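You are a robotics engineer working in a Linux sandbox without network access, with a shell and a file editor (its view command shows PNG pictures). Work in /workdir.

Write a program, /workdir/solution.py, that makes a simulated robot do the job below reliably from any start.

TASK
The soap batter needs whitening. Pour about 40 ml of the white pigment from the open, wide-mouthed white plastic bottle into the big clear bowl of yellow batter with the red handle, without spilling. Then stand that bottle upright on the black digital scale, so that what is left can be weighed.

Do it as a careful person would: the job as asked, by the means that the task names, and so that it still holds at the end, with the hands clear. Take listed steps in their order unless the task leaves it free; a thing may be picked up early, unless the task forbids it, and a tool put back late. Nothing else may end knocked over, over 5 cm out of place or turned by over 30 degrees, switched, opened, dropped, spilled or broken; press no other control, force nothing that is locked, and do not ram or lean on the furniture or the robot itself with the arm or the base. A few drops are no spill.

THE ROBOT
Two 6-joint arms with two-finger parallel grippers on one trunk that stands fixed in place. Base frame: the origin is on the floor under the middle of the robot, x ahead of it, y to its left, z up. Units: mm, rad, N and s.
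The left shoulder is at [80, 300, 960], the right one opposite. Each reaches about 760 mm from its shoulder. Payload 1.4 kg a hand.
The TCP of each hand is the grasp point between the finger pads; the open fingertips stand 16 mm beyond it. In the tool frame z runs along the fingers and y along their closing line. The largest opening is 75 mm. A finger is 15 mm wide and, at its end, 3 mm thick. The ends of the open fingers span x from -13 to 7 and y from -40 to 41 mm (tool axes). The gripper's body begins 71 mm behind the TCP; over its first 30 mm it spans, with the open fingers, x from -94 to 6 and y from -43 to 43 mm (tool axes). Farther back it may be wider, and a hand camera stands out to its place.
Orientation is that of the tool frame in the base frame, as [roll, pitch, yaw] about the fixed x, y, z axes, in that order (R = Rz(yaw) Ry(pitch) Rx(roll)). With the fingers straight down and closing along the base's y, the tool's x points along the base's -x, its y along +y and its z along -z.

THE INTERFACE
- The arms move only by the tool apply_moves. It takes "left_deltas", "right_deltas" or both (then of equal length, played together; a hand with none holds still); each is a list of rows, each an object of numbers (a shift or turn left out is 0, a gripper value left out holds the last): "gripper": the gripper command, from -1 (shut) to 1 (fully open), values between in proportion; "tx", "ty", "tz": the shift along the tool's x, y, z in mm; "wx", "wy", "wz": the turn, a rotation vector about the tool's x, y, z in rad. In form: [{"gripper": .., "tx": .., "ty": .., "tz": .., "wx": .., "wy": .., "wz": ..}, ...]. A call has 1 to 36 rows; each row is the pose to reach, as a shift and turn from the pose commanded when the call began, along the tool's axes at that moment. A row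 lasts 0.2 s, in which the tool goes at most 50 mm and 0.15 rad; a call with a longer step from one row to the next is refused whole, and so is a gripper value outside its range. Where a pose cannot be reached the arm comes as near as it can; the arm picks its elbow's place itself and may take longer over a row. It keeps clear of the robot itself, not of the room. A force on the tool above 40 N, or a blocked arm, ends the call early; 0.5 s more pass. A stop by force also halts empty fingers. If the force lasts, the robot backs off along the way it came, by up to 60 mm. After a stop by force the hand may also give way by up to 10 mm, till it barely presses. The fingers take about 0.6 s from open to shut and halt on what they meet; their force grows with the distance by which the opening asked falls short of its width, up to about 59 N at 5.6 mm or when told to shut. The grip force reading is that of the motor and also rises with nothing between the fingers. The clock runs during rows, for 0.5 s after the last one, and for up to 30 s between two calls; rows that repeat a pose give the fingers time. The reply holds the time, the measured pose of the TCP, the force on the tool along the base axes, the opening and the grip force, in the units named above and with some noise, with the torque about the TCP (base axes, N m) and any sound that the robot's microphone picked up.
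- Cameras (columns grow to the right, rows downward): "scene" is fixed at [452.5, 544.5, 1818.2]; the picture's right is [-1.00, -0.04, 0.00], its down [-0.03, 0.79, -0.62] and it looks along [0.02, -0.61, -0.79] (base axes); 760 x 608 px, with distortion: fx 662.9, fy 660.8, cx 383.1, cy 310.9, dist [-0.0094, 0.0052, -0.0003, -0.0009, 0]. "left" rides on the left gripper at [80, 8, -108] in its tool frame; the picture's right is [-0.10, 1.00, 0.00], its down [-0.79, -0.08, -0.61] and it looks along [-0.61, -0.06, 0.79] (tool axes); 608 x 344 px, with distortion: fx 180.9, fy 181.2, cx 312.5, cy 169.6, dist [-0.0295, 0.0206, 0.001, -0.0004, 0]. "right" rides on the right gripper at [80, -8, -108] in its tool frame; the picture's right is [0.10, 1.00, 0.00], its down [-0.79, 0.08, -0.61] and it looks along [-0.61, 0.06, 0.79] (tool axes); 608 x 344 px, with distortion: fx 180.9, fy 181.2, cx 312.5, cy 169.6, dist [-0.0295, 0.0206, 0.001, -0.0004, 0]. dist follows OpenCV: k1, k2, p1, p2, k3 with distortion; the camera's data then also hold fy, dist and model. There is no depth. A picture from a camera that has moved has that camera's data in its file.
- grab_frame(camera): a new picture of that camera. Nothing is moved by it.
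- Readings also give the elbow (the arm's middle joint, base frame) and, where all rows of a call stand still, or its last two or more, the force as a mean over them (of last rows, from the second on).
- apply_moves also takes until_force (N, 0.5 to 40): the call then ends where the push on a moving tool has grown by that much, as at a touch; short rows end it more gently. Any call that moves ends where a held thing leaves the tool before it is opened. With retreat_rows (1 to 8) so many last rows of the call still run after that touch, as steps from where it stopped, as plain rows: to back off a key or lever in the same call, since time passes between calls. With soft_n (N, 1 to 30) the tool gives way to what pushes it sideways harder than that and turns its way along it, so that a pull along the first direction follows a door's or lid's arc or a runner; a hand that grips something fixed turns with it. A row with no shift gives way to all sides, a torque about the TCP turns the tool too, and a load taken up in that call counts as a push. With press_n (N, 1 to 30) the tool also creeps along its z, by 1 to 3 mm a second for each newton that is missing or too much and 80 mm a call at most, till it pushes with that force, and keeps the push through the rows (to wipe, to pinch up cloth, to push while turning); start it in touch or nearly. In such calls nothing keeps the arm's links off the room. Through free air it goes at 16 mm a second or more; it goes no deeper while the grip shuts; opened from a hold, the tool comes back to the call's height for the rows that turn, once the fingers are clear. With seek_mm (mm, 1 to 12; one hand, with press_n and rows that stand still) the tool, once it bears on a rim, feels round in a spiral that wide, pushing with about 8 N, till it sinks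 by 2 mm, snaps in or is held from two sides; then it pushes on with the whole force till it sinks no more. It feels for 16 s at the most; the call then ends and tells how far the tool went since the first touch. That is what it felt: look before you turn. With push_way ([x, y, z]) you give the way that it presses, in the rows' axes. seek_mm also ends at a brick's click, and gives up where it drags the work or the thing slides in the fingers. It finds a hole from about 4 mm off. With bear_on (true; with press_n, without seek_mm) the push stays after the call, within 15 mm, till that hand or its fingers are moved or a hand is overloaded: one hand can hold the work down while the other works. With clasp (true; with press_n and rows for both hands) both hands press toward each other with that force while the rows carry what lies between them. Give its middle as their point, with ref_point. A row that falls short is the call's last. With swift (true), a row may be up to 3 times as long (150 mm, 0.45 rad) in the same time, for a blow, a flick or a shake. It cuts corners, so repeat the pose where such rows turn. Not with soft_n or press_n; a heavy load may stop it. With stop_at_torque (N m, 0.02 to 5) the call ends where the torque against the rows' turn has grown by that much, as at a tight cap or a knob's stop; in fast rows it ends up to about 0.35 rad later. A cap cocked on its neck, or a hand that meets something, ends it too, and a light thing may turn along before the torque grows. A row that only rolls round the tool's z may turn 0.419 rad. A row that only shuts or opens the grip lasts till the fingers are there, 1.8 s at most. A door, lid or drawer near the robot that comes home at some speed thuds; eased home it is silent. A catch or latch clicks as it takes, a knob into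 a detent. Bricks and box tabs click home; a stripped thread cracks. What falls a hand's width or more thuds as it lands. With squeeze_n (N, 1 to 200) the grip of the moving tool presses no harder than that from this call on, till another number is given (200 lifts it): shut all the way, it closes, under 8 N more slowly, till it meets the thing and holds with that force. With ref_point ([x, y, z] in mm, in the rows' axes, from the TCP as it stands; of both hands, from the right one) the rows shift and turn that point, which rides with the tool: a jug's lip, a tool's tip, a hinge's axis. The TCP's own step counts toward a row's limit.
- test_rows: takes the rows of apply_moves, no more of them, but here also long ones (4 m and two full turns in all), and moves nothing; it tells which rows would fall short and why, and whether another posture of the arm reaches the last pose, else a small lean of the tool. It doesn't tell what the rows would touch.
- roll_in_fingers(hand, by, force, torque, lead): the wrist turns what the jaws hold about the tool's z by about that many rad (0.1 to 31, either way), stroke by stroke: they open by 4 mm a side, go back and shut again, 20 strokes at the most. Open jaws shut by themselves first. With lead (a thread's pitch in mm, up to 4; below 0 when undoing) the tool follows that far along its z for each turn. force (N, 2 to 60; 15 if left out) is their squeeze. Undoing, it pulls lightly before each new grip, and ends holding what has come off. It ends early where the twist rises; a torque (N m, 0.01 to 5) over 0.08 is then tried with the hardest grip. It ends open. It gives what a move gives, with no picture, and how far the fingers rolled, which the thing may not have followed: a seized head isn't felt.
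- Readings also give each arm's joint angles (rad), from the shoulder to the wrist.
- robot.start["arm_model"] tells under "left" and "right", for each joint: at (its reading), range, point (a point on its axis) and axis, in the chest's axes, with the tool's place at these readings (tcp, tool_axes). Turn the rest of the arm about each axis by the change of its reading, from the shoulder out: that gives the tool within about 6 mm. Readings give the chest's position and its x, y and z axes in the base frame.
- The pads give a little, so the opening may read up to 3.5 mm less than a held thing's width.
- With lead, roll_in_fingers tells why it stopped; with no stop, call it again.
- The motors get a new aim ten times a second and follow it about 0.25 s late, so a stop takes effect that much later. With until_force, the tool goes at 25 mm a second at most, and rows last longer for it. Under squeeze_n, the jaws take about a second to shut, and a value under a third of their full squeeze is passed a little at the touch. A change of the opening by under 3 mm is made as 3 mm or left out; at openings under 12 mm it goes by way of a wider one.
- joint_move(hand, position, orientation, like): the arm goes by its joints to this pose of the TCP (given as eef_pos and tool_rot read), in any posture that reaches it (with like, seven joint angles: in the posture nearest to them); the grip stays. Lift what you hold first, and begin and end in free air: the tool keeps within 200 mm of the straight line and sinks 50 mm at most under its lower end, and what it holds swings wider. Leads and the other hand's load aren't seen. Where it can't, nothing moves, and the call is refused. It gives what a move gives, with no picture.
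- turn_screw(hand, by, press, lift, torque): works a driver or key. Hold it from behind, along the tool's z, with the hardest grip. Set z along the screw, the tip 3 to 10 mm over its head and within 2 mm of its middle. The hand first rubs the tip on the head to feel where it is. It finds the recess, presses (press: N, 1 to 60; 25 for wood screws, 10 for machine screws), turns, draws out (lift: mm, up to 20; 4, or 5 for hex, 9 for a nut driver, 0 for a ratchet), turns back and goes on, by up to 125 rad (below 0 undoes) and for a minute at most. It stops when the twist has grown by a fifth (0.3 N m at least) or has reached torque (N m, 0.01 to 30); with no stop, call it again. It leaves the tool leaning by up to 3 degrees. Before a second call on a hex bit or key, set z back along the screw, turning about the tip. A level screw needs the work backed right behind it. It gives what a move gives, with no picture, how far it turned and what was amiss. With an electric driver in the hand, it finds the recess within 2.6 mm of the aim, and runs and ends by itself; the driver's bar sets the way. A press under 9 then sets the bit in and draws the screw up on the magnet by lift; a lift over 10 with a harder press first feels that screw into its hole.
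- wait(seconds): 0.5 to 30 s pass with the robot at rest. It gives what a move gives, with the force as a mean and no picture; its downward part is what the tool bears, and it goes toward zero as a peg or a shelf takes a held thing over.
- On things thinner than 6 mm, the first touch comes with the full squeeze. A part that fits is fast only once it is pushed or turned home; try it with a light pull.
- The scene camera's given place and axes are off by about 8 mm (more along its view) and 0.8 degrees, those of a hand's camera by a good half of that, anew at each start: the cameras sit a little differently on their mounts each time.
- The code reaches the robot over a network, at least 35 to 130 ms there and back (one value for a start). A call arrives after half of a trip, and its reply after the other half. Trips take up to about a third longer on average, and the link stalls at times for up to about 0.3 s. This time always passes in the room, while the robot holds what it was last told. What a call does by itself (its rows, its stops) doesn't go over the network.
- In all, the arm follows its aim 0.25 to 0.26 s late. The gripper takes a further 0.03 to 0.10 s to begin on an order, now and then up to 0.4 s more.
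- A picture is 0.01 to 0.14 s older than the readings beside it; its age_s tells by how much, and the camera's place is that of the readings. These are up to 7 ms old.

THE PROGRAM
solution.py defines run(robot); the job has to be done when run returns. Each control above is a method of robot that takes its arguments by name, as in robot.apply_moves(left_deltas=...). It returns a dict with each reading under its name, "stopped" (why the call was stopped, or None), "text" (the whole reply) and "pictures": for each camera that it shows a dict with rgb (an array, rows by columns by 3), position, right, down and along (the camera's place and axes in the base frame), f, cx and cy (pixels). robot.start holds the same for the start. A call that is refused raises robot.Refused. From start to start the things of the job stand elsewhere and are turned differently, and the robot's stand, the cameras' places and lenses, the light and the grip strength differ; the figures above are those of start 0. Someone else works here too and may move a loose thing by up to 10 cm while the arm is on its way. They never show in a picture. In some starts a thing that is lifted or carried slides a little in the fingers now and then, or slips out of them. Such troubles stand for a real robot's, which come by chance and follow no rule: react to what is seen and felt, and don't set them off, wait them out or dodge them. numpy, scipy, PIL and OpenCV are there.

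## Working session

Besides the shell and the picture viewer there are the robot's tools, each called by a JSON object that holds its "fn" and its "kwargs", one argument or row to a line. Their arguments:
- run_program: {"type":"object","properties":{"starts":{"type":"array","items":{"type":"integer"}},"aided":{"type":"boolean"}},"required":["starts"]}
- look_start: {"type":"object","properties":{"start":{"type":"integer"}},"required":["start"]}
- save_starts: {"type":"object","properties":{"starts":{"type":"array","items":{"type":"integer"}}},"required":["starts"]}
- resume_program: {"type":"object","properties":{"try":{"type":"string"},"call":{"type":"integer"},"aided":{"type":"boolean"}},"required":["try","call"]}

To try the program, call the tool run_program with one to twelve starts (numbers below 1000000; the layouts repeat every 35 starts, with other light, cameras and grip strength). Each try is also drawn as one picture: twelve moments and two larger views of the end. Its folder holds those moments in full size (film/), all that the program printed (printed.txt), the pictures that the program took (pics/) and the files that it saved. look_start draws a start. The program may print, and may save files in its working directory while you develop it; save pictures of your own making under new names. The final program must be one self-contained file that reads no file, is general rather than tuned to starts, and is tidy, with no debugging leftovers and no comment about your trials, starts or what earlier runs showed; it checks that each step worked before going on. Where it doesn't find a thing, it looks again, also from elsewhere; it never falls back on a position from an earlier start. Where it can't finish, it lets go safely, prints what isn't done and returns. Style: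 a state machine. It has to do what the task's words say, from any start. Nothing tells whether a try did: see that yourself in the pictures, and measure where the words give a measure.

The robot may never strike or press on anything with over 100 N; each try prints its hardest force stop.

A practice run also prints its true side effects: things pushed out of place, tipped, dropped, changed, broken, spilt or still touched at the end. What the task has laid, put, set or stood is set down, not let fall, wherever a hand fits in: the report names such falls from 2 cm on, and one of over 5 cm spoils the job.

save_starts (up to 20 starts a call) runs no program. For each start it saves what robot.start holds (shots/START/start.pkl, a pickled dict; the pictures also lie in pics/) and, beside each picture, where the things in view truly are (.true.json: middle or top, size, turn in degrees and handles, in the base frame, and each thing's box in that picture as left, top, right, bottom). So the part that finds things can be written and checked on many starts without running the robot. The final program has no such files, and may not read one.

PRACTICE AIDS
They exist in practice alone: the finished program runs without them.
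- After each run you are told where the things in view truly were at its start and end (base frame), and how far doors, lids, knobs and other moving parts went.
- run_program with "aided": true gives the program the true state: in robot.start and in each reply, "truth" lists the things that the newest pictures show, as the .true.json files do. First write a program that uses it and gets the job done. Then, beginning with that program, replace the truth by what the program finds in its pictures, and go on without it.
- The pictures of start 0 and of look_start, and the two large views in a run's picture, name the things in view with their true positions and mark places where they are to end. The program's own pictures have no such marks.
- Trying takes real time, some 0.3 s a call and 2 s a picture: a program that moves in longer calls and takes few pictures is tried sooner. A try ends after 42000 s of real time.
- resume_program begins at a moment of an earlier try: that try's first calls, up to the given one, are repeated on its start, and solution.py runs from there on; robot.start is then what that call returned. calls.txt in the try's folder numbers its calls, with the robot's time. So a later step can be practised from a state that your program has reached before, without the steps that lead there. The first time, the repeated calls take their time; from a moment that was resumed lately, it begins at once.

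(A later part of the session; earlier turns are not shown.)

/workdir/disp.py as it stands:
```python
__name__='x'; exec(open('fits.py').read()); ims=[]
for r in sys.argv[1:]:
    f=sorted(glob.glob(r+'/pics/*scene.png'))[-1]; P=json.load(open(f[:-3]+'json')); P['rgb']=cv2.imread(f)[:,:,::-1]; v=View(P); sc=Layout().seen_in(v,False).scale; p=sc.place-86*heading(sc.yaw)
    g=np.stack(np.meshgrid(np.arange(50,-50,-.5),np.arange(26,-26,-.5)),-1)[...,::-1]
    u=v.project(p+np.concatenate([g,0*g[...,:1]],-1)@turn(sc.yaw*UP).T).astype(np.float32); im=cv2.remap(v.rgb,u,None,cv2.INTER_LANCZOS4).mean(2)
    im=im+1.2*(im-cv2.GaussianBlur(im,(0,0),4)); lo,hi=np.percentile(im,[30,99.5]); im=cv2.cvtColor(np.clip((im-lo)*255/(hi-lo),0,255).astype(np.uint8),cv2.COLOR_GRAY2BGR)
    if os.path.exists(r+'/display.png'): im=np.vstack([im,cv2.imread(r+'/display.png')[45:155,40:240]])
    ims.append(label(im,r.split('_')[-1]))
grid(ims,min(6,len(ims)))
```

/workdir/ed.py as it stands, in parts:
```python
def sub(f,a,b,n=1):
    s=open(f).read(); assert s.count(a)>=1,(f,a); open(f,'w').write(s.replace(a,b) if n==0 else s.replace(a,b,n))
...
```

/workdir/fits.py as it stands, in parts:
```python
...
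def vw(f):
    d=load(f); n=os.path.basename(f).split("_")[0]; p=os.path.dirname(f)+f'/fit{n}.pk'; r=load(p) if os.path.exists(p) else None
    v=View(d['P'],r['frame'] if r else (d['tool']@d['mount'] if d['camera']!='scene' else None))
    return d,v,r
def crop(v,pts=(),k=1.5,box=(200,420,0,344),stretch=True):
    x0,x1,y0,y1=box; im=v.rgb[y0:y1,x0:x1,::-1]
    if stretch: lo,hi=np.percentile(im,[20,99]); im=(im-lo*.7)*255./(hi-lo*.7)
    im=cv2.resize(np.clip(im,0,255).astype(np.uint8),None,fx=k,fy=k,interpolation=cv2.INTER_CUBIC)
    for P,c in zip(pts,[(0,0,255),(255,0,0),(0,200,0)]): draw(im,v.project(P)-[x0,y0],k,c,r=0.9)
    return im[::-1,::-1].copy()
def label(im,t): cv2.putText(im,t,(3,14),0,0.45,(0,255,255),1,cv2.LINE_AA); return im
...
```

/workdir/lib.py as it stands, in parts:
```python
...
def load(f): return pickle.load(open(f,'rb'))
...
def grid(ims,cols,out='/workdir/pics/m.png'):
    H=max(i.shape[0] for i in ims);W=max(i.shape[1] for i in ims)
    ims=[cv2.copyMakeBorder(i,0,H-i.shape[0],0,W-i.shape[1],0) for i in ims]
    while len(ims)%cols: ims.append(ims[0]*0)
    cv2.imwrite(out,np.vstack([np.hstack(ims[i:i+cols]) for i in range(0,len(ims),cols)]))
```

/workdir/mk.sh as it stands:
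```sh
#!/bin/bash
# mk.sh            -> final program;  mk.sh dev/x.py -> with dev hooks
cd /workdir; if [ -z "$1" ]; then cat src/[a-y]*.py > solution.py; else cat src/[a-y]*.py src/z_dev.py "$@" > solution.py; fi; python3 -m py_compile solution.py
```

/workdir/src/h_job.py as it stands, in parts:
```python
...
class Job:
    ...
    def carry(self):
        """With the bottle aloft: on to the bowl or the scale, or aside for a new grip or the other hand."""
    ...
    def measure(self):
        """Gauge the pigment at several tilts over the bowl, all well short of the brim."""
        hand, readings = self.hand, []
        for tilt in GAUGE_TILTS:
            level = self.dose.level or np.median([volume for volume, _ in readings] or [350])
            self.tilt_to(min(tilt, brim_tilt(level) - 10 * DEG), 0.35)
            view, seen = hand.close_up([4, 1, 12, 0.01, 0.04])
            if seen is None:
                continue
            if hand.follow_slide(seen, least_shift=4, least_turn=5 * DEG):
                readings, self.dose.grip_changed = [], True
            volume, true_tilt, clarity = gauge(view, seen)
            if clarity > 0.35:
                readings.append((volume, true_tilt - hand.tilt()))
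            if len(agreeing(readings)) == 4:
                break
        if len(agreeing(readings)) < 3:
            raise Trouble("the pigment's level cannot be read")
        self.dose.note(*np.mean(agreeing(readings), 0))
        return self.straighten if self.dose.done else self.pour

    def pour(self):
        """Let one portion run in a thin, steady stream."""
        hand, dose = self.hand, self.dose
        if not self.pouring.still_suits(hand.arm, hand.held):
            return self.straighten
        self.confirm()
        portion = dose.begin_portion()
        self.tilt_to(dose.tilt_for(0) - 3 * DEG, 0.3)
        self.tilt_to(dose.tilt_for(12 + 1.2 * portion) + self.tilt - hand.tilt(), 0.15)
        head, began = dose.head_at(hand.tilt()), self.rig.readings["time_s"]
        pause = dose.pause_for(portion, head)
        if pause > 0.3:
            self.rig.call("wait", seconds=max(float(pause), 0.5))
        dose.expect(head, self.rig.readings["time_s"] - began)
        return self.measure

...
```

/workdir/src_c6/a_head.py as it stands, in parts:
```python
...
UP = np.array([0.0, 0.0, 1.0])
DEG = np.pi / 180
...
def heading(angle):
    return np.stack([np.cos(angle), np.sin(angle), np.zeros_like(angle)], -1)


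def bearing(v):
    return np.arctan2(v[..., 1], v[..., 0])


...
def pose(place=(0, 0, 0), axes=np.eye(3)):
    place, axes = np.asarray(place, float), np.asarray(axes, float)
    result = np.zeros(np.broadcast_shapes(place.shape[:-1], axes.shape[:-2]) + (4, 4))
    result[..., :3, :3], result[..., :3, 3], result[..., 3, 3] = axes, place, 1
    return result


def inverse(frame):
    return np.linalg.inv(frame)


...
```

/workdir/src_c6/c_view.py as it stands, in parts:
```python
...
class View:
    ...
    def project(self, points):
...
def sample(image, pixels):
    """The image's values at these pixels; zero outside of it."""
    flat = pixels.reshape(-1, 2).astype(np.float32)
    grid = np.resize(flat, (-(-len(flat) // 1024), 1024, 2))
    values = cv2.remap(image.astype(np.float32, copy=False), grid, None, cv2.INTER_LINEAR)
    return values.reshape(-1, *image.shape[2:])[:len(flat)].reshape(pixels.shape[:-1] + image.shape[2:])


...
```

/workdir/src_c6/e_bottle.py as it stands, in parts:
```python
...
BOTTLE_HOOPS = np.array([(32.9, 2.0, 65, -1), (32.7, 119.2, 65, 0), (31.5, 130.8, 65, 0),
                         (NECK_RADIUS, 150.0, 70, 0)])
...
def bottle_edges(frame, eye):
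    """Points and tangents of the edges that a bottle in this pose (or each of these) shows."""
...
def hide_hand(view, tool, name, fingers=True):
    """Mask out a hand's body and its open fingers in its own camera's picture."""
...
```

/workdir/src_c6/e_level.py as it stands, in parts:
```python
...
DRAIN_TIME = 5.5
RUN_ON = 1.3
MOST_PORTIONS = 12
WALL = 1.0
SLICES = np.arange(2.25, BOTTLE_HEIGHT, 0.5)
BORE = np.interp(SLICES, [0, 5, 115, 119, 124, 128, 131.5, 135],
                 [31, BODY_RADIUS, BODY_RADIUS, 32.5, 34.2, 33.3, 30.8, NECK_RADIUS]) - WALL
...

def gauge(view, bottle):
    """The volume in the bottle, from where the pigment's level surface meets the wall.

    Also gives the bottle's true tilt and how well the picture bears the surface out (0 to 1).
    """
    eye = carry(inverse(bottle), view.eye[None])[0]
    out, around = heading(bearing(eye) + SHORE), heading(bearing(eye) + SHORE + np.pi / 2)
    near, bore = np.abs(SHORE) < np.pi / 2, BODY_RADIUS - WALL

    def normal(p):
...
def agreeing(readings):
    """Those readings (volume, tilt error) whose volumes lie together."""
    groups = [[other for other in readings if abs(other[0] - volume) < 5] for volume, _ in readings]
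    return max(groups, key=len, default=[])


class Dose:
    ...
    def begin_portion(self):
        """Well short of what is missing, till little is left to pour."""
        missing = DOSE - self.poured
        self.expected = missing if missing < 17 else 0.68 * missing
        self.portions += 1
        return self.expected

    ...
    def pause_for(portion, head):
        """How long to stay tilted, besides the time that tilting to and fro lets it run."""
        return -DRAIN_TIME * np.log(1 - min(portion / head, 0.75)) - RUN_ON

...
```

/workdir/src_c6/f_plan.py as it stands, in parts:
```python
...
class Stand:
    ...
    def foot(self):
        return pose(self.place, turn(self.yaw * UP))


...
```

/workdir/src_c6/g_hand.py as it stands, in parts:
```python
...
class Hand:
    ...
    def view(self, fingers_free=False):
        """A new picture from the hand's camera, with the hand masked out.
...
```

View /workdir/pics/m.png

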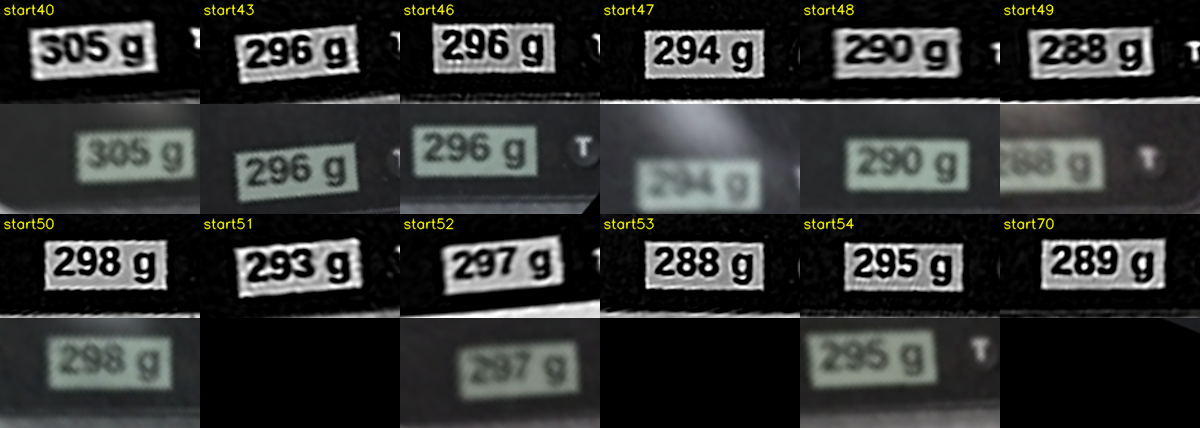

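```bash
cd /workdir && grep -E '^(LEVEL|POUR|   gauge|   fit.*(measure|carry))' runs/026_start40/log.txt | cut -c1-130; cat fits.py; ls runs/026_start40 | head -80 | tr '\n' ' '
```

```text
   fit 8 carry 0.50 [ 0.9  0.5 -2.1] [ 0.2 -2.7  0. ]
   fit 10 measure 0.46 [-1.1 -0.3  2.3] [-0.5  1.2  0. ]
   gauge 10 V 251.3 tilt 32.9 read 31.3 q 0.96
   fit 11 measure 0.47 [-0.9 -0.3  2.1] [-0.5  0.9  0. ]
   gauge 11 V 251.7 tilt 39.4 read 38.2 q 0.87
   fit 12 measure 0.47 [-1.5 -0.2 -0.1] [-0.5 -0.3 -0. ]
   gauge 12 V 258.6 tilt 45.7 read 45.2 q 0.88
   fit 13 measure 0.46 [-1.4 -0.3 -0.1] [-0.6 -0.5  0. ]
   gauge 13 V 258.3 tilt 52.2 read 51.2 q 0.70
   fit 14 measure 0.45 [-0.5 -0.3  1.9] [-0.5  1.3 -0. ]
   gauge 14 V 251.7 tilt 52.0 read 49.3 q 0.81
   fit 15 measure 0.47 [-1.5 -0.2 -0.1] [-0.6 -0.2  0. ]
   gauge 15 V 258.2 tilt 44.7 read 43.8 q 0.78
   fit 16 measure 0.48 [-1.6 -0.3 -0. ] [-0.6 -0.1  0. ]
   gauge 16 V 258.9 tilt 36.7 read 37.1 q 0.82
LEVEL 258.5 poured 0.0 (portion 0.0, predicted 0.0) extra 9.0 gaugebias 0.5 pitch 21
POUR want 27.2 head 39.5 pause 5.70 tilt 72.2 extra 9.0
   fit 18 measure 0.48 [-2.  -0.1  2. ] [-0.7 -0.8  0. ]
   gauge 18 V 222.7 tilt 32.6 read 32.6 q 0.84
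   fit 19 measure 0.48 [-1.9 -0.   1.9] [-0.7 -0.9 -0. ]
   gauge 19 V 223.4 tilt 37.9 read 38.5 q 0.94
   fit 20 measure 0.48 [-2.  -0.1  1.9] [-0.7 -0.7 -0. ]
   gauge 20 V 222.6 tilt 45.4 read 45.2 q 0.87
   fit 21 measure 0.43 [-1.7 -0.2  1.4] [-0.8 -1.2  0. ]
   gauge 21 V 223.5 tilt 51.5 read 51.1 q 0.82
LEVEL 223.1 poured 35.4 (portion 35.4, predicted 28.4) extra 16.0 gaugebias -0.0 pitch 21
POUR want 4.6 head 23.5 pause 0.00 tilt 73.6 extra 16.0
   fit 23 measure 0.49 [-1.9 -0.   1.9] [-0.7 -0.9  0. ]
   gauge 23 V 220.5 tilt 32.6 read 32.5 q 0.89
   fit 24 measure 0.48 [-3.1 -0.2  1.2] [-0.7 -3.8 -0. ]
   gauge 24 V 220.6 tilt 36.7 read 38.4 q 1.00
   fit 25 measure 0.45 [-3.2 -0.2  1.2] [-0.9 -3.6 -0. ]
   gauge 25 V 219.9 tilt 43.7 read 44.9 q 0.94
   fit 26 measure 0.43 [-3.2 -0.3  1.1] [-1.  -3.8 -0. ]
   gauge 26 V 219.5 tilt 50.0 read 51.0 q 0.90
LEVEL 220.1 poured 38.4 (portion 2.9, predicted 4.9) extra 14.0 gaugebias -1.0 pitch 21
   fit 27 carry 0.49 [-2.7 -0.1  1.2] [-0.8 -3.4 -0. ]
exec(open('lib.py').read())
import os
def vw(f):
    d=load(f); n=os.path.basename(f).split("_")[0]; p=os.path.dirname(f)+f'/fit{n}.pk'; r=load(p) if os.path.exists(p) else None
    v=View(d['P'],r['frame'] if r else (d['tool']@d['mount'] if d['camera']!='scene' else None))
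    return d,v,r
def crop(v,pts=(),k=1.5,box=(200,420,0,344),stretch=True):
    x0,x1,y0,y1=box; im=v.rgb[y0:y1,x0:x1,::-1]
    if stretch: lo,hi=np.percentile(im,[20,99]); im=(im-lo*.7)*255./(hi-lo*.7)
    im=cv2.resize(np.clip(im,0,255).astype(np.uint8),None,fx=k,fy=k,interpolation=cv2.INTER_CUBIC)
    for P,c in zip(pts,[(0,0,255),(255,0,0),(0,200,0)]): draw(im,v.project(P)-[x0,y0],k,c,r=0.9)
    return im[::-1,::-1].copy()
def label(im,t): cv2.putText(im,t,(3,14),0,0.45,(0,255,255),1,cv2.LINE_AA); return im
if __name__=='__main__':
    ims=[]
    for f in sys.argv[3:]:
        d,v,r=vw(f); ims.append(label(crop(v,[bottle_edges(r['F'],v.eye)[0]] if r else [],float(sys.argv[2])),f[5:-4].replace('start','')+(' %.2f'%r['s'] if r else '')))
    grid(ims,int(sys.argv[1]))
001_s_survey.scene.pkl 002_s_confirm.scene.pkl 003_r_aim.sight_bottle.pkl 004_s_confirm.scene.pkl 005_r_approach.sight_bottle.pkl 006_r_approach.sight_bottle.pkl 007_r_approach.sight_bottle.pkl 008_r_carry.pkl 009_s_confirm.scene.pkl 010_r_measure.pkl 011_r_measure.pkl 012_r_measure.pkl 013_r_measure.pkl 014_r_measure.pkl 015_r_measure.pkl 016_r_measure.pkl 017_s_confirm.scene.pkl 018_r_measure.pkl 019_r_measure.pkl 020_r_measure.pkl 021_r_measure.pkl 022_s_confirm.scene.pkl 023_r_measure.pkl 024_r_measure.pkl 025_r_measure.pkl 026_r_measure.pkl 027_r_carry.pkl 028_s_confirm.scene.pkl 029_s_confirm.scene.pkl 030_r_lower.pkl 031_r_release.pkl 032_s_survey.scene.pkl 033_r_display.pkl calls.txt display.png film film.png fit003.pk fit005.pk fit006.pk fit007.pk fit008.pk fit010.pk fit011.pk fit012.pk fit013.pk fit014.pk fit015.pk fit016.pk fit018.pk fit019.pk fit020.pk fit021.pk fit023.pk fit024.pk fit025.pk fit026.pk fit027.pk fit030.pk fit031.pk log.txt moves.pk pics printed.txt solution.py 
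```

```bash
cd /workdir && cat > z2.py <<'E'
__name__='x'; exec(open('fits.py').read()); ims=[]
for f in sys.argv[2:]:
    d,v,r=vw(f); P=bottle_edges(r['F'],v.eye)[0]
    ims.append(label(crop(v,[P[::3]],2.0,box=(215,410,0,344)),f[-30:-12]))
grid(ims,int(sys.argv[1]))
E
python3 z2.py 4 runs/026_start40/{010,012,014,018}_r_measure.pkl && echo ok
```

```text
ok
```

View /workdir/pics/m.png

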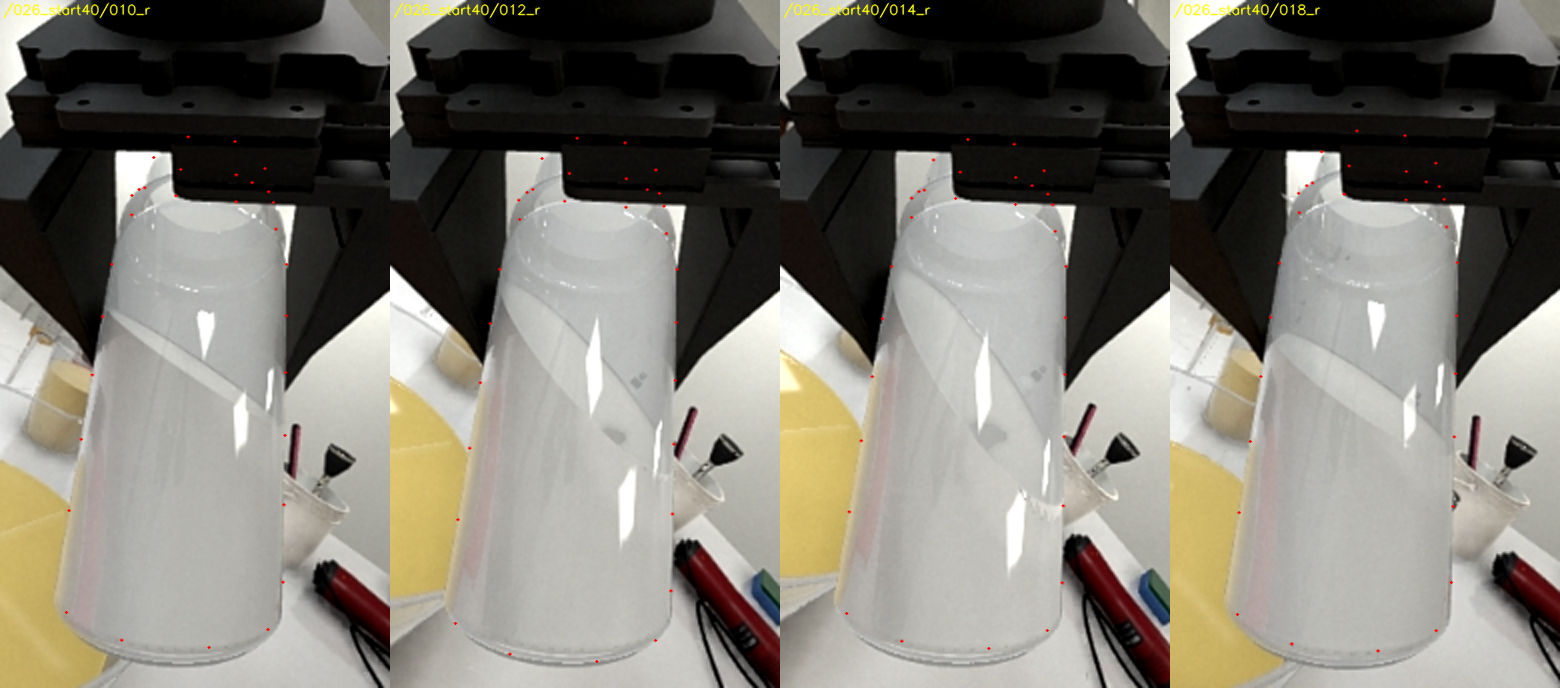

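```bash
cd /workdir && cat > t_foot.py <<'E'
__name__='x'; exec(open('fits.py').read()); rows=[]; 
H=np.arange(-7,11,0.1)
def prof(v,F,arc=40):
    eye=carry(inverse(F),v.eye[None])[0]; a=bearing(eye)+np.linspace(-arc,arc,41)*DEG
    pts=carry(F,(32.9*heading(a)[:,None]+H[:,None]*UP).reshape(-1,3)); u=v.project(pts)
    g=np.log(v.rgb.mean(2)+10)
    return map_coordinates(g,[u[:,1],u[:,0]],order=3,mode='nearest').reshape(len(a),-1).mean(0),u.reshape(len(a),-1,2)[20]
cols=[]
for r in sys.argv[1:]:
    rows=[]
    for f in sorted(glob.glob(r+'/*_measure.pkl')):
        d,v,fit=vw(f); p,u=prof(v,fit['F']); p=p-p[-30:].mean()
        im=np.tile(np.clip(150+p*700,0,255).astype(np.uint8),(12,1)); im=cv2.cvtColor(im,cv2.COLOR_GRAY2BGR); im[:3,90]=(0,0,255); im[:,u[:,1]<0]=(255,0,0); rows.append(im)
    im=np.vstack([np.zeros((18,len(H),3),np.uint8)]+rows+[np.zeros((12,len(H),3),np.uint8)]*(22-len(rows)))[:18+12*22]; cols.append(label(np.pad(im,((0,0),(0,6),(0,0))),r[5:]))
    print(r,'px/mm %.2f'%(abs(u[0,1]-u[-1,1])/18),'row',u[90,1].round())
grid(cols,6)
E
python3 t_foot.py runs/026_* && echo ok
```

```text
runs/026_start40 px/mm 2.61 row 14.0
runs/026_start43 px/mm 2.23 row 48.0
runs/026_start46 px/mm 2.36 row 32.0
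runs/026_start47 px/mm 2.66 row 24.0
runs/026_start48 px/mm 2.13 row 27.0
runs/026_start49 px/mm 3.05 row -12.0
runs/026_start50 px/mm 2.80 row 1.0
runs/026_start51 px/mm 2.55 row 27.0
runs/026_start52 px/mm 2.27 row 42.0
runs/026_start53 px/mm 2.51 row 24.0
runs/026_start54 px/mm 1.76 row 39.0
runs/026_start70 px/mm 3.16 row 14.0
ok
```

View /workdir/pics/m.png

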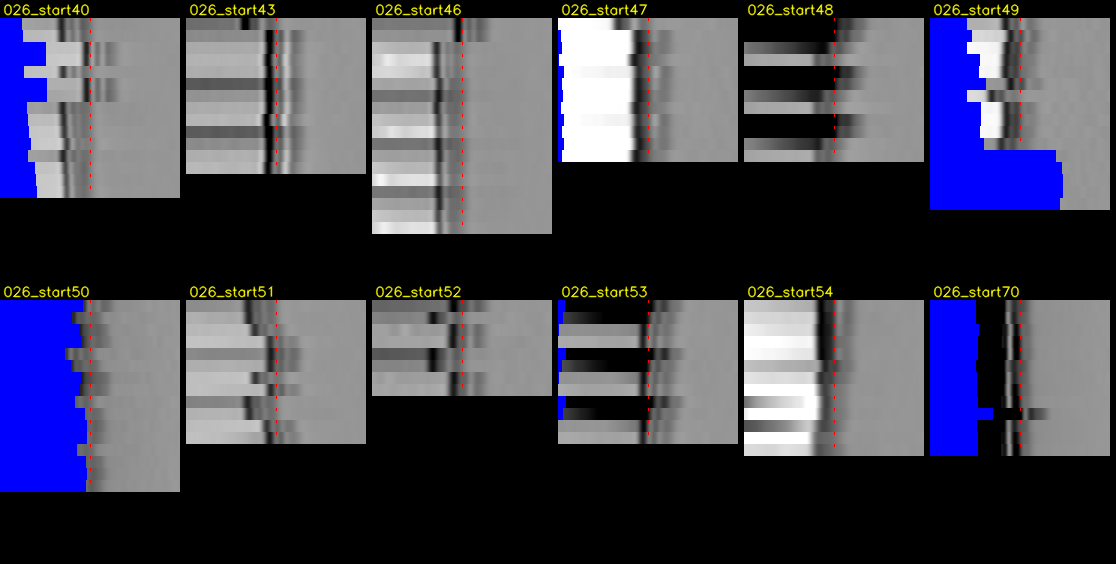

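```bash
cd /workdir && python3 disp.py runs/023_* && echo ok; ls -d runs/02[2-6]* | tr '\n' ' '; cat lib.py | head -30
```

```text
ok
runs/022_start116 runs/022_start2 runs/022_start35 runs/022_start36 runs/022_start37 runs/022_start39 runs/022_start41 runs/022_start42 runs/023_start10 runs/023_start12 runs/023_start2 runs/023_start3 runs/023_start35 runs/023_start5 runs/023_start7 runs/023_start9 runs/024_start0 runs/024_start1 runs/024_start11 runs/024_start13 runs/024_start14 runs/024_start4 runs/024_start6 runs/024_start8 runs/025_start0 runs/025_start11 runs/025_start14 runs/025_start15 runs/025_start16 runs/025_start17 runs/025_start18 runs/025_start19 runs/026_start40 runs/026_start43 runs/026_start46 runs/026_start47 runs/026_start48 runs/026_start49 runs/026_start50 runs/026_start51 runs/026_start52 runs/026_start53 runs/026_start54 runs/026_start70 import glob,pickle,json,sys,time
for f in sorted(glob.glob('/workdir/src/[a-x]*.py')): exec(compile(open(f).read(),f,'exec'))
np.set_printoptions(precision=2,suppress=True,linewidth=220)
def load(f): return pickle.load(open(f,'rb'))
def truth_of(things):
    t={x['name']:x for x in things}; o={}
    if 'batter bowl' in t:
        w=t['batter bowl']; y=w['yaw']*DEG; o['bowl']=(np.array([*w['centre'][:2],1030.])+13*heading(y),y)
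    if 'digital scale' in t:
        w=t['digital scale']; o['scale']=(np.array([*w['centre'][:2],918.]),(w['yaw']+90)*DEG)
    if 'titanium dioxide bottle' in t:
        w=t['titanium dioxide bottle']; o['bottle']=(np.array(w['centre'])-75*UP,w['tilt'])
    return o
def shots():
    for d in sorted(glob.glob('/workdir/shots/*'),key=lambda s:int(s.split('/')[-1])):
        yield int(d.split('/')[-1]),load(d+'/start.pkl'),truth_of(json.load(open(d+'/pics/000_scene.true.json'))['things'])
def wrap(a): return (a+np.pi)%(2*np.pi)-np.pi
def draw(im,U,k,col=(0,0,255),r=1):
    for u in U.reshape(-1,2): cv2.circle(im,tuple(np.round(((u+.5)*k-.5)*8).astype(int)),int(8*r),col,-1,cv2.LINE_AA,3)
def grid(ims,cols,out='/workdir/pics/m.png'):
    H=max(i.shape[0] for i in ims);W=max(i.shape[1] for i in ims)
    ims=[cv2.copyMakeBorder(i,0,H-i.shape[0],0,W-i.shape[1],0) for i in ims]
    while len(ims)%cols: ims.append(ims[0]*0)
    cv2.imwrite(out,np.vstack([np.hstack(ims[i:i+cols]) for i in range(0,len(ims),cols)]))
```

View /workdir/pics/m.png

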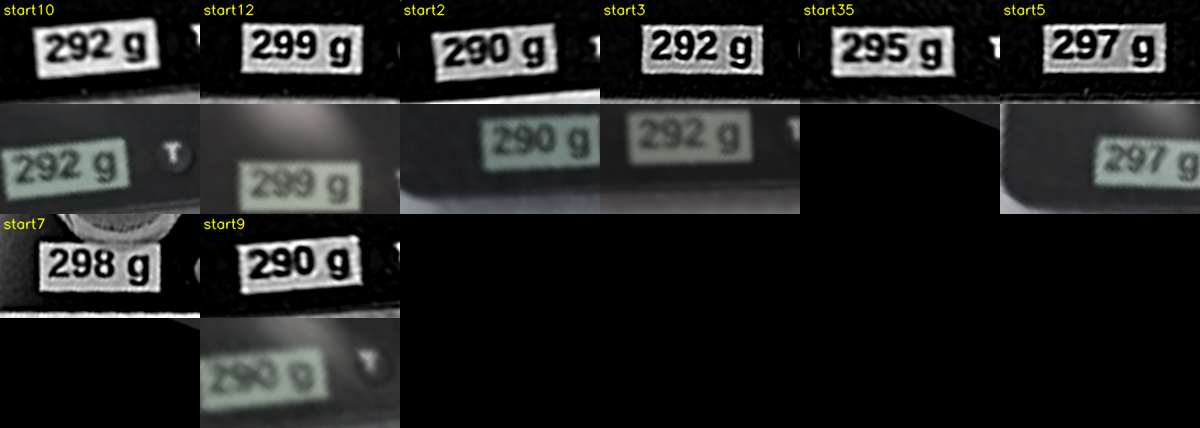

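```bash
cd /workdir && cat > disp_known.py <<'E'
KNOWN={'023':{10:292,12:299,2:290,3:292,35:295,5:297,7:298,9:290},
'025':{0:298,11:294,14:293,15:298,16:295,17:293,18:296,19:292},
'026':{40:305,43:296,46:296,47:294,48:290,49:288,50:298,51:293,52:297,53:288,54:295,70:289}}
E
cat > t_foot2.py <<'E'
__name__='x'; exec(open('fits.py').read()); exec(open('disp_known.py').read()); import re
H=np.arange(-7,14,0.1); out={}
for run,d_ in KNOWN.items():
  for s,g in d_.items():
    r=f'runs/{run}_start{s}'; groups=[[]]
    for l in open(r+'/log.txt'):
        m=re.match(r'   gauge (\d+) V (\S+) tilt (\S+) read (\S+) q (\S+)',l)
        if m:
            n=int(m[1]); d,v,fit=vw(glob.glob(r+f'/{n:03d}_*.pkl')[0]); F=fit['F']
            eye=carry(inverse(F),v.eye[None])[0]; a=bearing(eye)+np.linspace(-60,60,61)*DEG
            u=v.project(carry(F,(32.9*heading(a)[:,None]+H[:,None]*UP).reshape(-1,3)))
            P=map_coordinates(np.log(v.rgb.mean(2)+10),[u[:,1],u[:,0]],order=3,mode='constant',cval=np.nan,prefilter=False).reshape(len(a),-1)
            groups[-1].append(dict(n=n,V=float(m[2]),tilt=float(m[3]),q=float(m[5]),P=P,inside=(u[:,1]>0.5).reshape(len(a),-1),rel=inverse(v.frame)@F))
        if l.startswith('LEVEL'): groups.append([])
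    out[r]=(g,groups[:-1])
pickle.dump(out,open('foot.pk','wb'))
E
python3 t_foot2.py && cat > t_foot3.py <<'E'
import pickle,numpy as np
np.set_printoptions(precision=1,suppress=True,linewidth=200)
D=pickle.load(open('foot.pk','rb')); H=np.arange(-7,14,0.1)
def cross(x,th,arc=25):
    P=x['P'][30-arc:31+arc]; ok=x['inside'][30-arc:31+arc]
    P=np.where(ok,P,np.nan); P=P-np.nanmedian(P[:,(H>7)&(H<12)],axis=1,keepdims=True)
    p=np.nanmedian(P,0); p[np.isfinite(P).sum(0)<12]=0
    low=np.where((p<-th)&(H<8))[0]
    return H[low[-1]] if len(low) else np.nan
import warnings; warnings.simplefilter('ignore')
for th in (0.015,0.025,0.04):
  rows=[]
  for r,(g,groups) in D.items():
    hs=[np.array([cross(x,th) for x in G]) for G in groups]; Vs=[np.array([x['V'] for x in G]) for G in groups]
    C=[V-3.45*(np.where(np.isnan(h),3.5,h)-3.5) for V,h in zip(Vs,hs)]
    rows.append((343-g,np.median(Vs[0])-np.median(Vs[-1]),np.median(C[0])-np.median(C[-1]),np.median(C[0]),np.mean([v.std() for v in Vs]),np.mean([c.std() for c in C]),np.isnan(np.concatenate(hs)).sum()))
    if th==0.025: print(r[5:],np.array(rows[-1]),hs[0],hs[-1])
  A=np.array(rows)
  for k in (1,2): rho=np.median(A[:,0]/A[:,k]); e=A[:,k]-A[:,0]/rho; print(th,'rho %.3f sd %.2f max %.1f'%(rho,e.std(),abs(e).max()),'scatter %.2f'%A[:,k+3].mean())
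E
python3 t_foot3.py
```

```text
0.015 rho 1.192 sd 2.39 max 6.4 scatter 1.83
0.015 rho 1.191 sd 1.68 max 4.6 scatter 1.27
023_start10 [ 51.   42.1  42.  254.7   3.1   3.    0. ] [4.8 5.  4.8 4.6 4.8 4.7] [4.7 4.8 5.  4.8]
023_start12 [ 44.   37.8  36.2 258.8   1.4   1.6   0. ] [2.2 3.5 3.8 3.7] [2.3 3.  3.4 2.6]
023_start2 [ 53.   43.5  45.5 255.5   1.9   1.6   0. ] [4.3 2.5 2.8 4. ] [4.2 4.1 4.  2.5]
023_start3 [ 51.   46.   45.7 259.8   2.2   1.6   0. ] [2.  2.1 3.7 3.5 3.6] [4.  4.  2.2 2. ]
023_start35 [ 48.   39.5  38.6 253.5   1.2   1.4   0. ] [4.5 4.  3.8 3.5] [4.  3.8 3.5 3.4]
023_start5 [ 46.   38.4  38.7 255.7   0.5   0.8   0. ] [4.6 4.4 4.2 4.1] [4.5 4.4 4.1 4.1]
023_start7 [ 45.   39.5  37.7 256.    1.9   1.2   0. ] [2.4 2.5 4.1 3.9] [2.7 2.8 3.3 3.5]
023_start9 [ 53.   43.6  43.5 254.3   1.6   0.5   0. ] [3.7 5.  4.3 4.1] [3.1 4.7 4.4 4.1]
025_start0 [ 45.   44.1  41.5 260.3   1.8   2.    0. ] [2.6 2.5 2.8 3.1 3.2] [1.9 1.9 1.8 1.9]
025_start11 [ 49.   36.   38.1 255.6   1.5   0.9   0. ] [2.2 1.9 1.9 1.8] [2.6 2.6 2.4 2.5]
025_start14 [ 50.   39.5  40.8 256.    1.7   1.3   0. ] [2.6 3.2 3.4 3.2] [3.7 4.  3.6 3.3]
025_start15 [ 45.   38.2  38.6 255.4   1.7   0.8   0. ] [2.1 4.5 4.2 4.2] [4.6 4.5 4.1 4.1]
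025_start16 [ 48.   39.5  40.  255.8   2.    1.1   0. ] [4.5 2.1 4.3 4.1 4.2 4.4] [4.5 4.5 4.3 4. ]
025_start17 [ 50.   41.   40.8 254.3   1.6   0.6   0. ] [2.1 2.1 4.2 4.1 3.1 2.  2.1 2.  4.3 2. ] [2.6 2.2 2.2 2.2]
025_start18 [ 47.   38.3  40.7 257.8   2.    1.5   0. ] [4.5 4.1 3.7 3.2 3.3] [4.5 4.  4.1 3.4]
025_start19 [ 51.   42.7  43.3 257.8   1.3   0.9   0. ] [4.2 4.1 4.  3.6 3.5] [4.2 4.1 3.8 3.9]
026_start40 [ 38.   38.   30.6 255.8   1.4   0.5   0. ] [2.2 2.1 4.2 4.3 2.  4.4 4.5] [2.1 2.  2.  2.1]
026_start43 [ 47.   39.5  40.  255.5   1.3   0.5   0. ] [2.2 4.6 4.4 4.  4.2] [4.6 4.5 4.3 3.9]
026_start46 [ 47.   40.4  39.9 255.6   1.3   0.3   0. ] [4.5 4.5 2.2 2.  2.1 2.4] [2.3 2.4 2.1 2. ]
026_start47 [ 49.   42.8  43.2 258.5   1.3   2.2   0. ] [2.  3.9 3.5 3.1] [4.  4.  3.9 3.2]
026_start48 [ 53.   42.9  43.5 254.8   2.4   2.    0. ] [5.3 4.8 3.6 2.3] [4.9 4.6 2.7 2.4]
026_start49 [ 55.   47.8  43.5 254.5   3.6   2.9   0. ] [3.5 3.9 3.5 3.1 2.9] [2.9 2.1 2.8 2.3 2.7 2.3]
026_start50 [ 45.   40.2  38.9 257.3   1.7   0.6   0. ] [4.3 3.2 3.9 3.8] [2.7 3.5 3.7 3.2]
026_start51 [ 50.   40.1  42.  255.9   2.2   0.5   0. ] [2.1 2.1 2.5 3.8] [2.  2.  3.7 3.7]
026_start52 [ 46.   41.8  38.3 254.1   2.5   0.6   0. ] [4.5 2.4 4.2 4. ] [2.4 2.2 4.1 4.1]
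026_start53 [ 55.   46.3  46.5 254.6   1.2   0.6   0. ] [5.1 4.7 4.3 4. ] [5.2 4.8 4.5 4.1]
026_start54 [ 48.   38.2  35.  252.4   2.4   2.7   0. ] [3.8 3.9 3.7 3.6 3.6] [3.8 3.5 2.6 2.8 2.8 2.9 2.3 2.5]
026_start70 [ 54.   46.1  46.7 254.7   2.6   2.    0. ] [3.2 3.1 3.3 3.2 3.3] [4.8 3.1 3.3 3.2]
0.025 rho 1.192 sd 2.39 max 6.4 scatter 1.83
0.025 rho 1.193 sd 1.76 max 5.2 scatter 1.30
0.04 rho 1.192 sd 2.39 max 6.4 scatter 1.83
0.04 rho 1.195 sd 2.15 max 5.4 scatter 1.64
```

```bash
cd /workdir && cat > t_foot4.py <<'E'
import pickle,numpy as np,warnings; warnings.simplefilter('ignore')
from scipy.ndimage import gaussian_filter1d as gf
np.set_printoptions(precision=1,suppress=True,linewidth=200)
D=pickle.load(open('foot.pk','rb')); H=np.arange(-7,14,0.1)
def prof(x,arc):
    P=x['P'][30-arc:31+arc]; ok=x['inside'][30-arc:31+arc]
    S=np.where(ok,np.gradient(P,0.1,axis=1),np.nan); s=np.nanmean(S,0); s[np.isfinite(S).sum(0)<10]=0
    return s
def slope(x,th,arc):
    s=prof(x,arc); k=np.where((s>th)&(H<8))[0]
    return H[k[-1]] if len(k) else np.nan
def peak(x,th,arc):
    s=gf(prof(x,arc),2); k=np.where((s[1:-1]>th)&(s[1:-1]>s[2:])&(s[1:-1]>=s[:-2])&(H[1:-1]<8))[0]
    return H[k[-1]+1] if len(k) else np.nan
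def cross(x,th,arc):
    s=prof(x,arc); s=s-np.median(s[(H>7)]); p=np.cumsum(np.where(H<8,s,0)[::-1])[::-1]*0.1; k=np.where(p>th)[0]
    return H[k[-1]] if len(k) else np.nan
for f,ths in ((slope,(0.01,0.015,0.025)),(peak,(0.01,0.015,0.025)),(cross,(0.008,0.012,0.02))):
 for th in ths:
  for arc in (15,25):
    rows=[]; allh=[]
    hs={r:[np.array([f(x,th,arc) for x in G]) for G in groups] for r,(g,groups) in D.items()}; h0=np.nanmedian(np.concatenate([np.concatenate(h) for h in hs.values()]))
    for r,(g,groups) in D.items():
        C=[np.array([x['V'] for x in G])-3.45*np.nan_to_num(h-h0) for G,h in zip(groups,hs[r])]
        rows.append((343-g,np.median(C[0])-np.median(C[-1]),np.median(C[0]),np.mean([c.std() for c in C]),np.isnan(np.concatenate(hs[r])).sum()))
    A=np.array(rows); rho=np.median(A[:,0]/A[:,1]); e=A[:,1]-A[:,0]/rho
    print(f.__name__,th,arc,'h0 %.1f rho %.3f sd %.2f max %.1f'%(h0,rho,e.std(),abs(e).max()),'V0 %.1f sd %.2f scatter %.2f nan %d'%(A[:,2].mean(),A[:,2].std(),A[:,3].mean(),A[:,4].sum()))
E
python3 t_foot4.py
```

```text
slope 0.01 15 h0 4.7 rho 1.197 sd 1.81 max 5.1 V0 256.7 sd 1.85 scatter 1.75 nan 3
slope 0.01 25 h0 4.5 rho 1.197 sd 1.66 max 4.9 V0 256.2 sd 1.80 scatter 1.27 nan 0
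slope 0.015 15 h0 4.5 rho 1.197 sd 1.62 max 5.1 V0 256.4 sd 1.84 scatter 1.22 nan 5
slope 0.015 25 h0 4.4 rho 1.201 sd 1.79 max 5.2 V0 256.3 sd 1.80 scatter 1.22 nan 0
slope 0.025 15 h0 4.4 rho 1.196 sd 1.67 max 5.0 V0 256.5 sd 1.83 scatter 1.23 nan 5
slope 0.025 25 h0 4.2 rho 1.197 sd 1.87 max 5.1 V0 256.3 sd 1.92 scatter 1.27 nan 3
peak 0.01 15 h0 3.9 rho 1.199 sd 1.76 max 5.5 V0 256.5 sd 1.77 scatter 1.28 nan 5
peak 0.01 25 h0 3.8 rho 1.203 sd 1.86 max 5.6 V0 256.5 sd 1.68 scatter 1.37 nan 0
peak 0.015 15 h0 3.9 rho 1.199 sd 1.76 max 5.5 V0 256.5 sd 1.77 scatter 1.26 nan 5
peak 0.015 25 h0 3.8 rho 1.203 sd 1.90 max 5.6 V0 256.5 sd 1.68 scatter 1.36 nan 0
peak 0.025 15 h0 3.9 rho 1.199 sd 1.76 max 5.5 V0 256.5 sd 1.77 scatter 1.27 nan 5
peak 0.025 25 h0 3.8 rho 1.203 sd 2.19 max 6.3 V0 256.6 sd 1.87 scatter 1.51 nan 4
cross 0.008 15 h0 4.2 rho 1.189 sd 1.56 max 4.5 V0 256.3 sd 1.84 scatter 1.47 nan 3
cross 0.008 25 h0 4.2 rho 1.198 sd 1.67 max 4.4 V0 256.6 sd 1.86 scatter 1.46 nan 0
cross 0.012 15 h0 4.1 rho 1.195 sd 1.75 max 4.4 V0 256.3 sd 1.86 scatter 1.45 nan 3
cross 0.012 25 h0 4.0 rho 1.195 sd 1.69 max 4.4 V0 256.3 sd 1.84 scatter 1.31 nan 0
cross 0.02 15 h0 3.9 rho 1.190 sd 1.58 max 4.6 V0 256.3 sd 1.87 scatter 1.37 nan 5
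cross 0.02 25 h0 3.7 rho 1.195 sd 1.88 max 4.7 V0 256.1 sd 1.99 scatter 1.31 nan 0
```

```bash
cd /workdir && python3 - <<'E'
from ed import *
sub('src/e_level.py','''def gauge(view, bottle):
''','''def refit_foot(view, bottle):
    """The bottle's pose, shifted along its axis by where the pigment's even white ends at the foot.

    Below that edge lie several rings, which the fit of the outline can take for one another.
    """
    heights = np.arange(0, 8.1, 0.2)
    around = bearing(carry(inverse(bottle), view.eye[None])) + np.linspace(-45, 45, 46) * DEG
    pixels = view.project(carry(bottle, BOTTLE_HOOPS[0, 0] * heading(around) + heights[:, None, None] * UP))
    visible = sample(view.clear, pixels)[:-1] > 0.99
    slopes = (np.diff(sample(view.grey, pixels), axis=0) * visible).sum(1) / np.maximum(visible.sum(1), 10) / 0.2
    edges = heights[1:][slopes > 0.015]
    return bottle @ pose((edges[-1] - PIGMENT_EDGE) * UP) if len(edges) else bottle


def gauge(view, bottle):
''')
sub('src/e_level.py','''RUN_ON = 1.3
''','''RUN_ON = 1.3
CALL_TIME = 0.6
''')
sub('src/e_level.py','''WALL = 1.0
''','''WALL = 1.0
PIGMENT_EDGE = 4.4
''')
sub('src/e_level.py','missing if missing < 17 else 0.68 * missing','min(missing, 3 + 0.55 * missing)')
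sub('src/h_job.py','''        pause = dose.pause_for(portion, head)
        if pause > 0.3:
''','''        pause = dose.pause_for(portion, head) - CALL_TIME
        if pause > 0:
''')
sub('src/h_job.py','gauge(view, seen)','gauge(view, refit_foot(view, seen))')
E
cat > t_foot5.py <<'E'
__name__='x'; exec(open('fits.py').read()); exec(open('disp_known.py').read()); import re
rows=[]; allh=[]
for run,d_ in KNOWN.items():
  for s,g in d_.items():
    r=f'runs/{run}_start{s}'; groups=[[]]
    for l in open(r+'/log.txt'):
        m=re.match(r'   gauge (\d+) ',l)
        if m: groups[-1].append(int(m[1]))
        if l.startswith('LEVEL'): groups.append([])
    res=[]
    for G in (groups[0],groups[-2]):
        rd=[]
        for n in G:
            d,v,fit=vw(glob.glob(r+f'/{n:03d}_*.pkl')[0]); hide_hand(v,d['tool'],d['hand'],False); F=refit_foot(v,fit['F']); allh.append((inverse(fit['F'])@F)[2,3]); V,t,q=gauge(v,F)
            if q>0.35: rd.append((V,t))
        res.append(np.mean(agreeing(rd),0)[0]); 
    rows.append((343-g,res[0]-res[1],res[0])); print(r[5:],np.array(rows[-1]),'err %.1f'%(rows[-1][1]-rows[-1][0]/1.195),flush=True)
A=np.array(rows); e=A[:,1]-A[:,0]/1.195; print(e.mean(),e.std(),abs(e).max(),A[:,2].mean(),A[:,2].std(),np.percentile(allh,[0,5,50,95,100]))
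E
time python3 t_foot5.py
```

```text
023_start10 [ 51.    42.47 255.03] err -0.2
023_start12 [ 44.    36.03 258.63] err -0.8
023_start2 [ 53.    44.79 256.27] err 0.4
023_start3 [ 51.    44.81 259.3 ] err 2.1
023_start35 [ 48.    38.41 253.76] err -1.8
023_start5 [ 46.    38.38 254.76] err -0.1
023_start7 [ 45.    37.96 256.82] err 0.3
023_start9 [ 53.    42.95 254.19] err -1.4
025_start0 [ 45.    41.62 260.53] err 4.0
025_start11 [ 49.    37.96 255.83] err -3.0
025_start14 [ 50.    40.32 255.55] err -1.5
025_start15 [ 45.    39.37 256.41] err 1.7
025_start16 [ 48.    41.65 257.22] err 1.5
025_start17 [ 50.    40.78 254.75] err -1.1
025_start18 [ 47.    39.06 257.24] err -0.3
025_start19 [ 51.    42.61 257.42] err -0.1
026_start40 [ 38.    30.58 256.31] err -1.2
026_start43 [ 47.    39.98 255.35] err 0.7
026_start46 [ 47.    40.32 256.56] err 1.0
026_start47 [ 49.    41.41 256.84] err 0.4
026_start48 [ 53.    44.35 254.95] err -0.0
026_start49 [ 55.    43.66 254.08] err -2.4
026_start50 [ 45.    38.52 258.4 ] err 0.9
026_start51 [ 50.    42.17 256.18] err 0.3
026_start52 [ 46.    38.41 254.68] err -0.1
026_start53 [ 55.    46.52 254.88] err 0.5
026_start54 [ 48.    35.93 253.32] err -4.2
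026_start70 [ 54.    44.89 254.6 ] err -0.3
-0.16669159670556066 1.5952686209837534 4.242262698257434 256.06701145660253 1.7014485226252558 [-1.6 -1.6  0.2  1.2  1.6]
real	0m56.394s
user	1m29.120s
sys	0m5.490s
```

```bash
cd /workdir; ./mk.sh dev/none.py && echo built
```

```text
built
```

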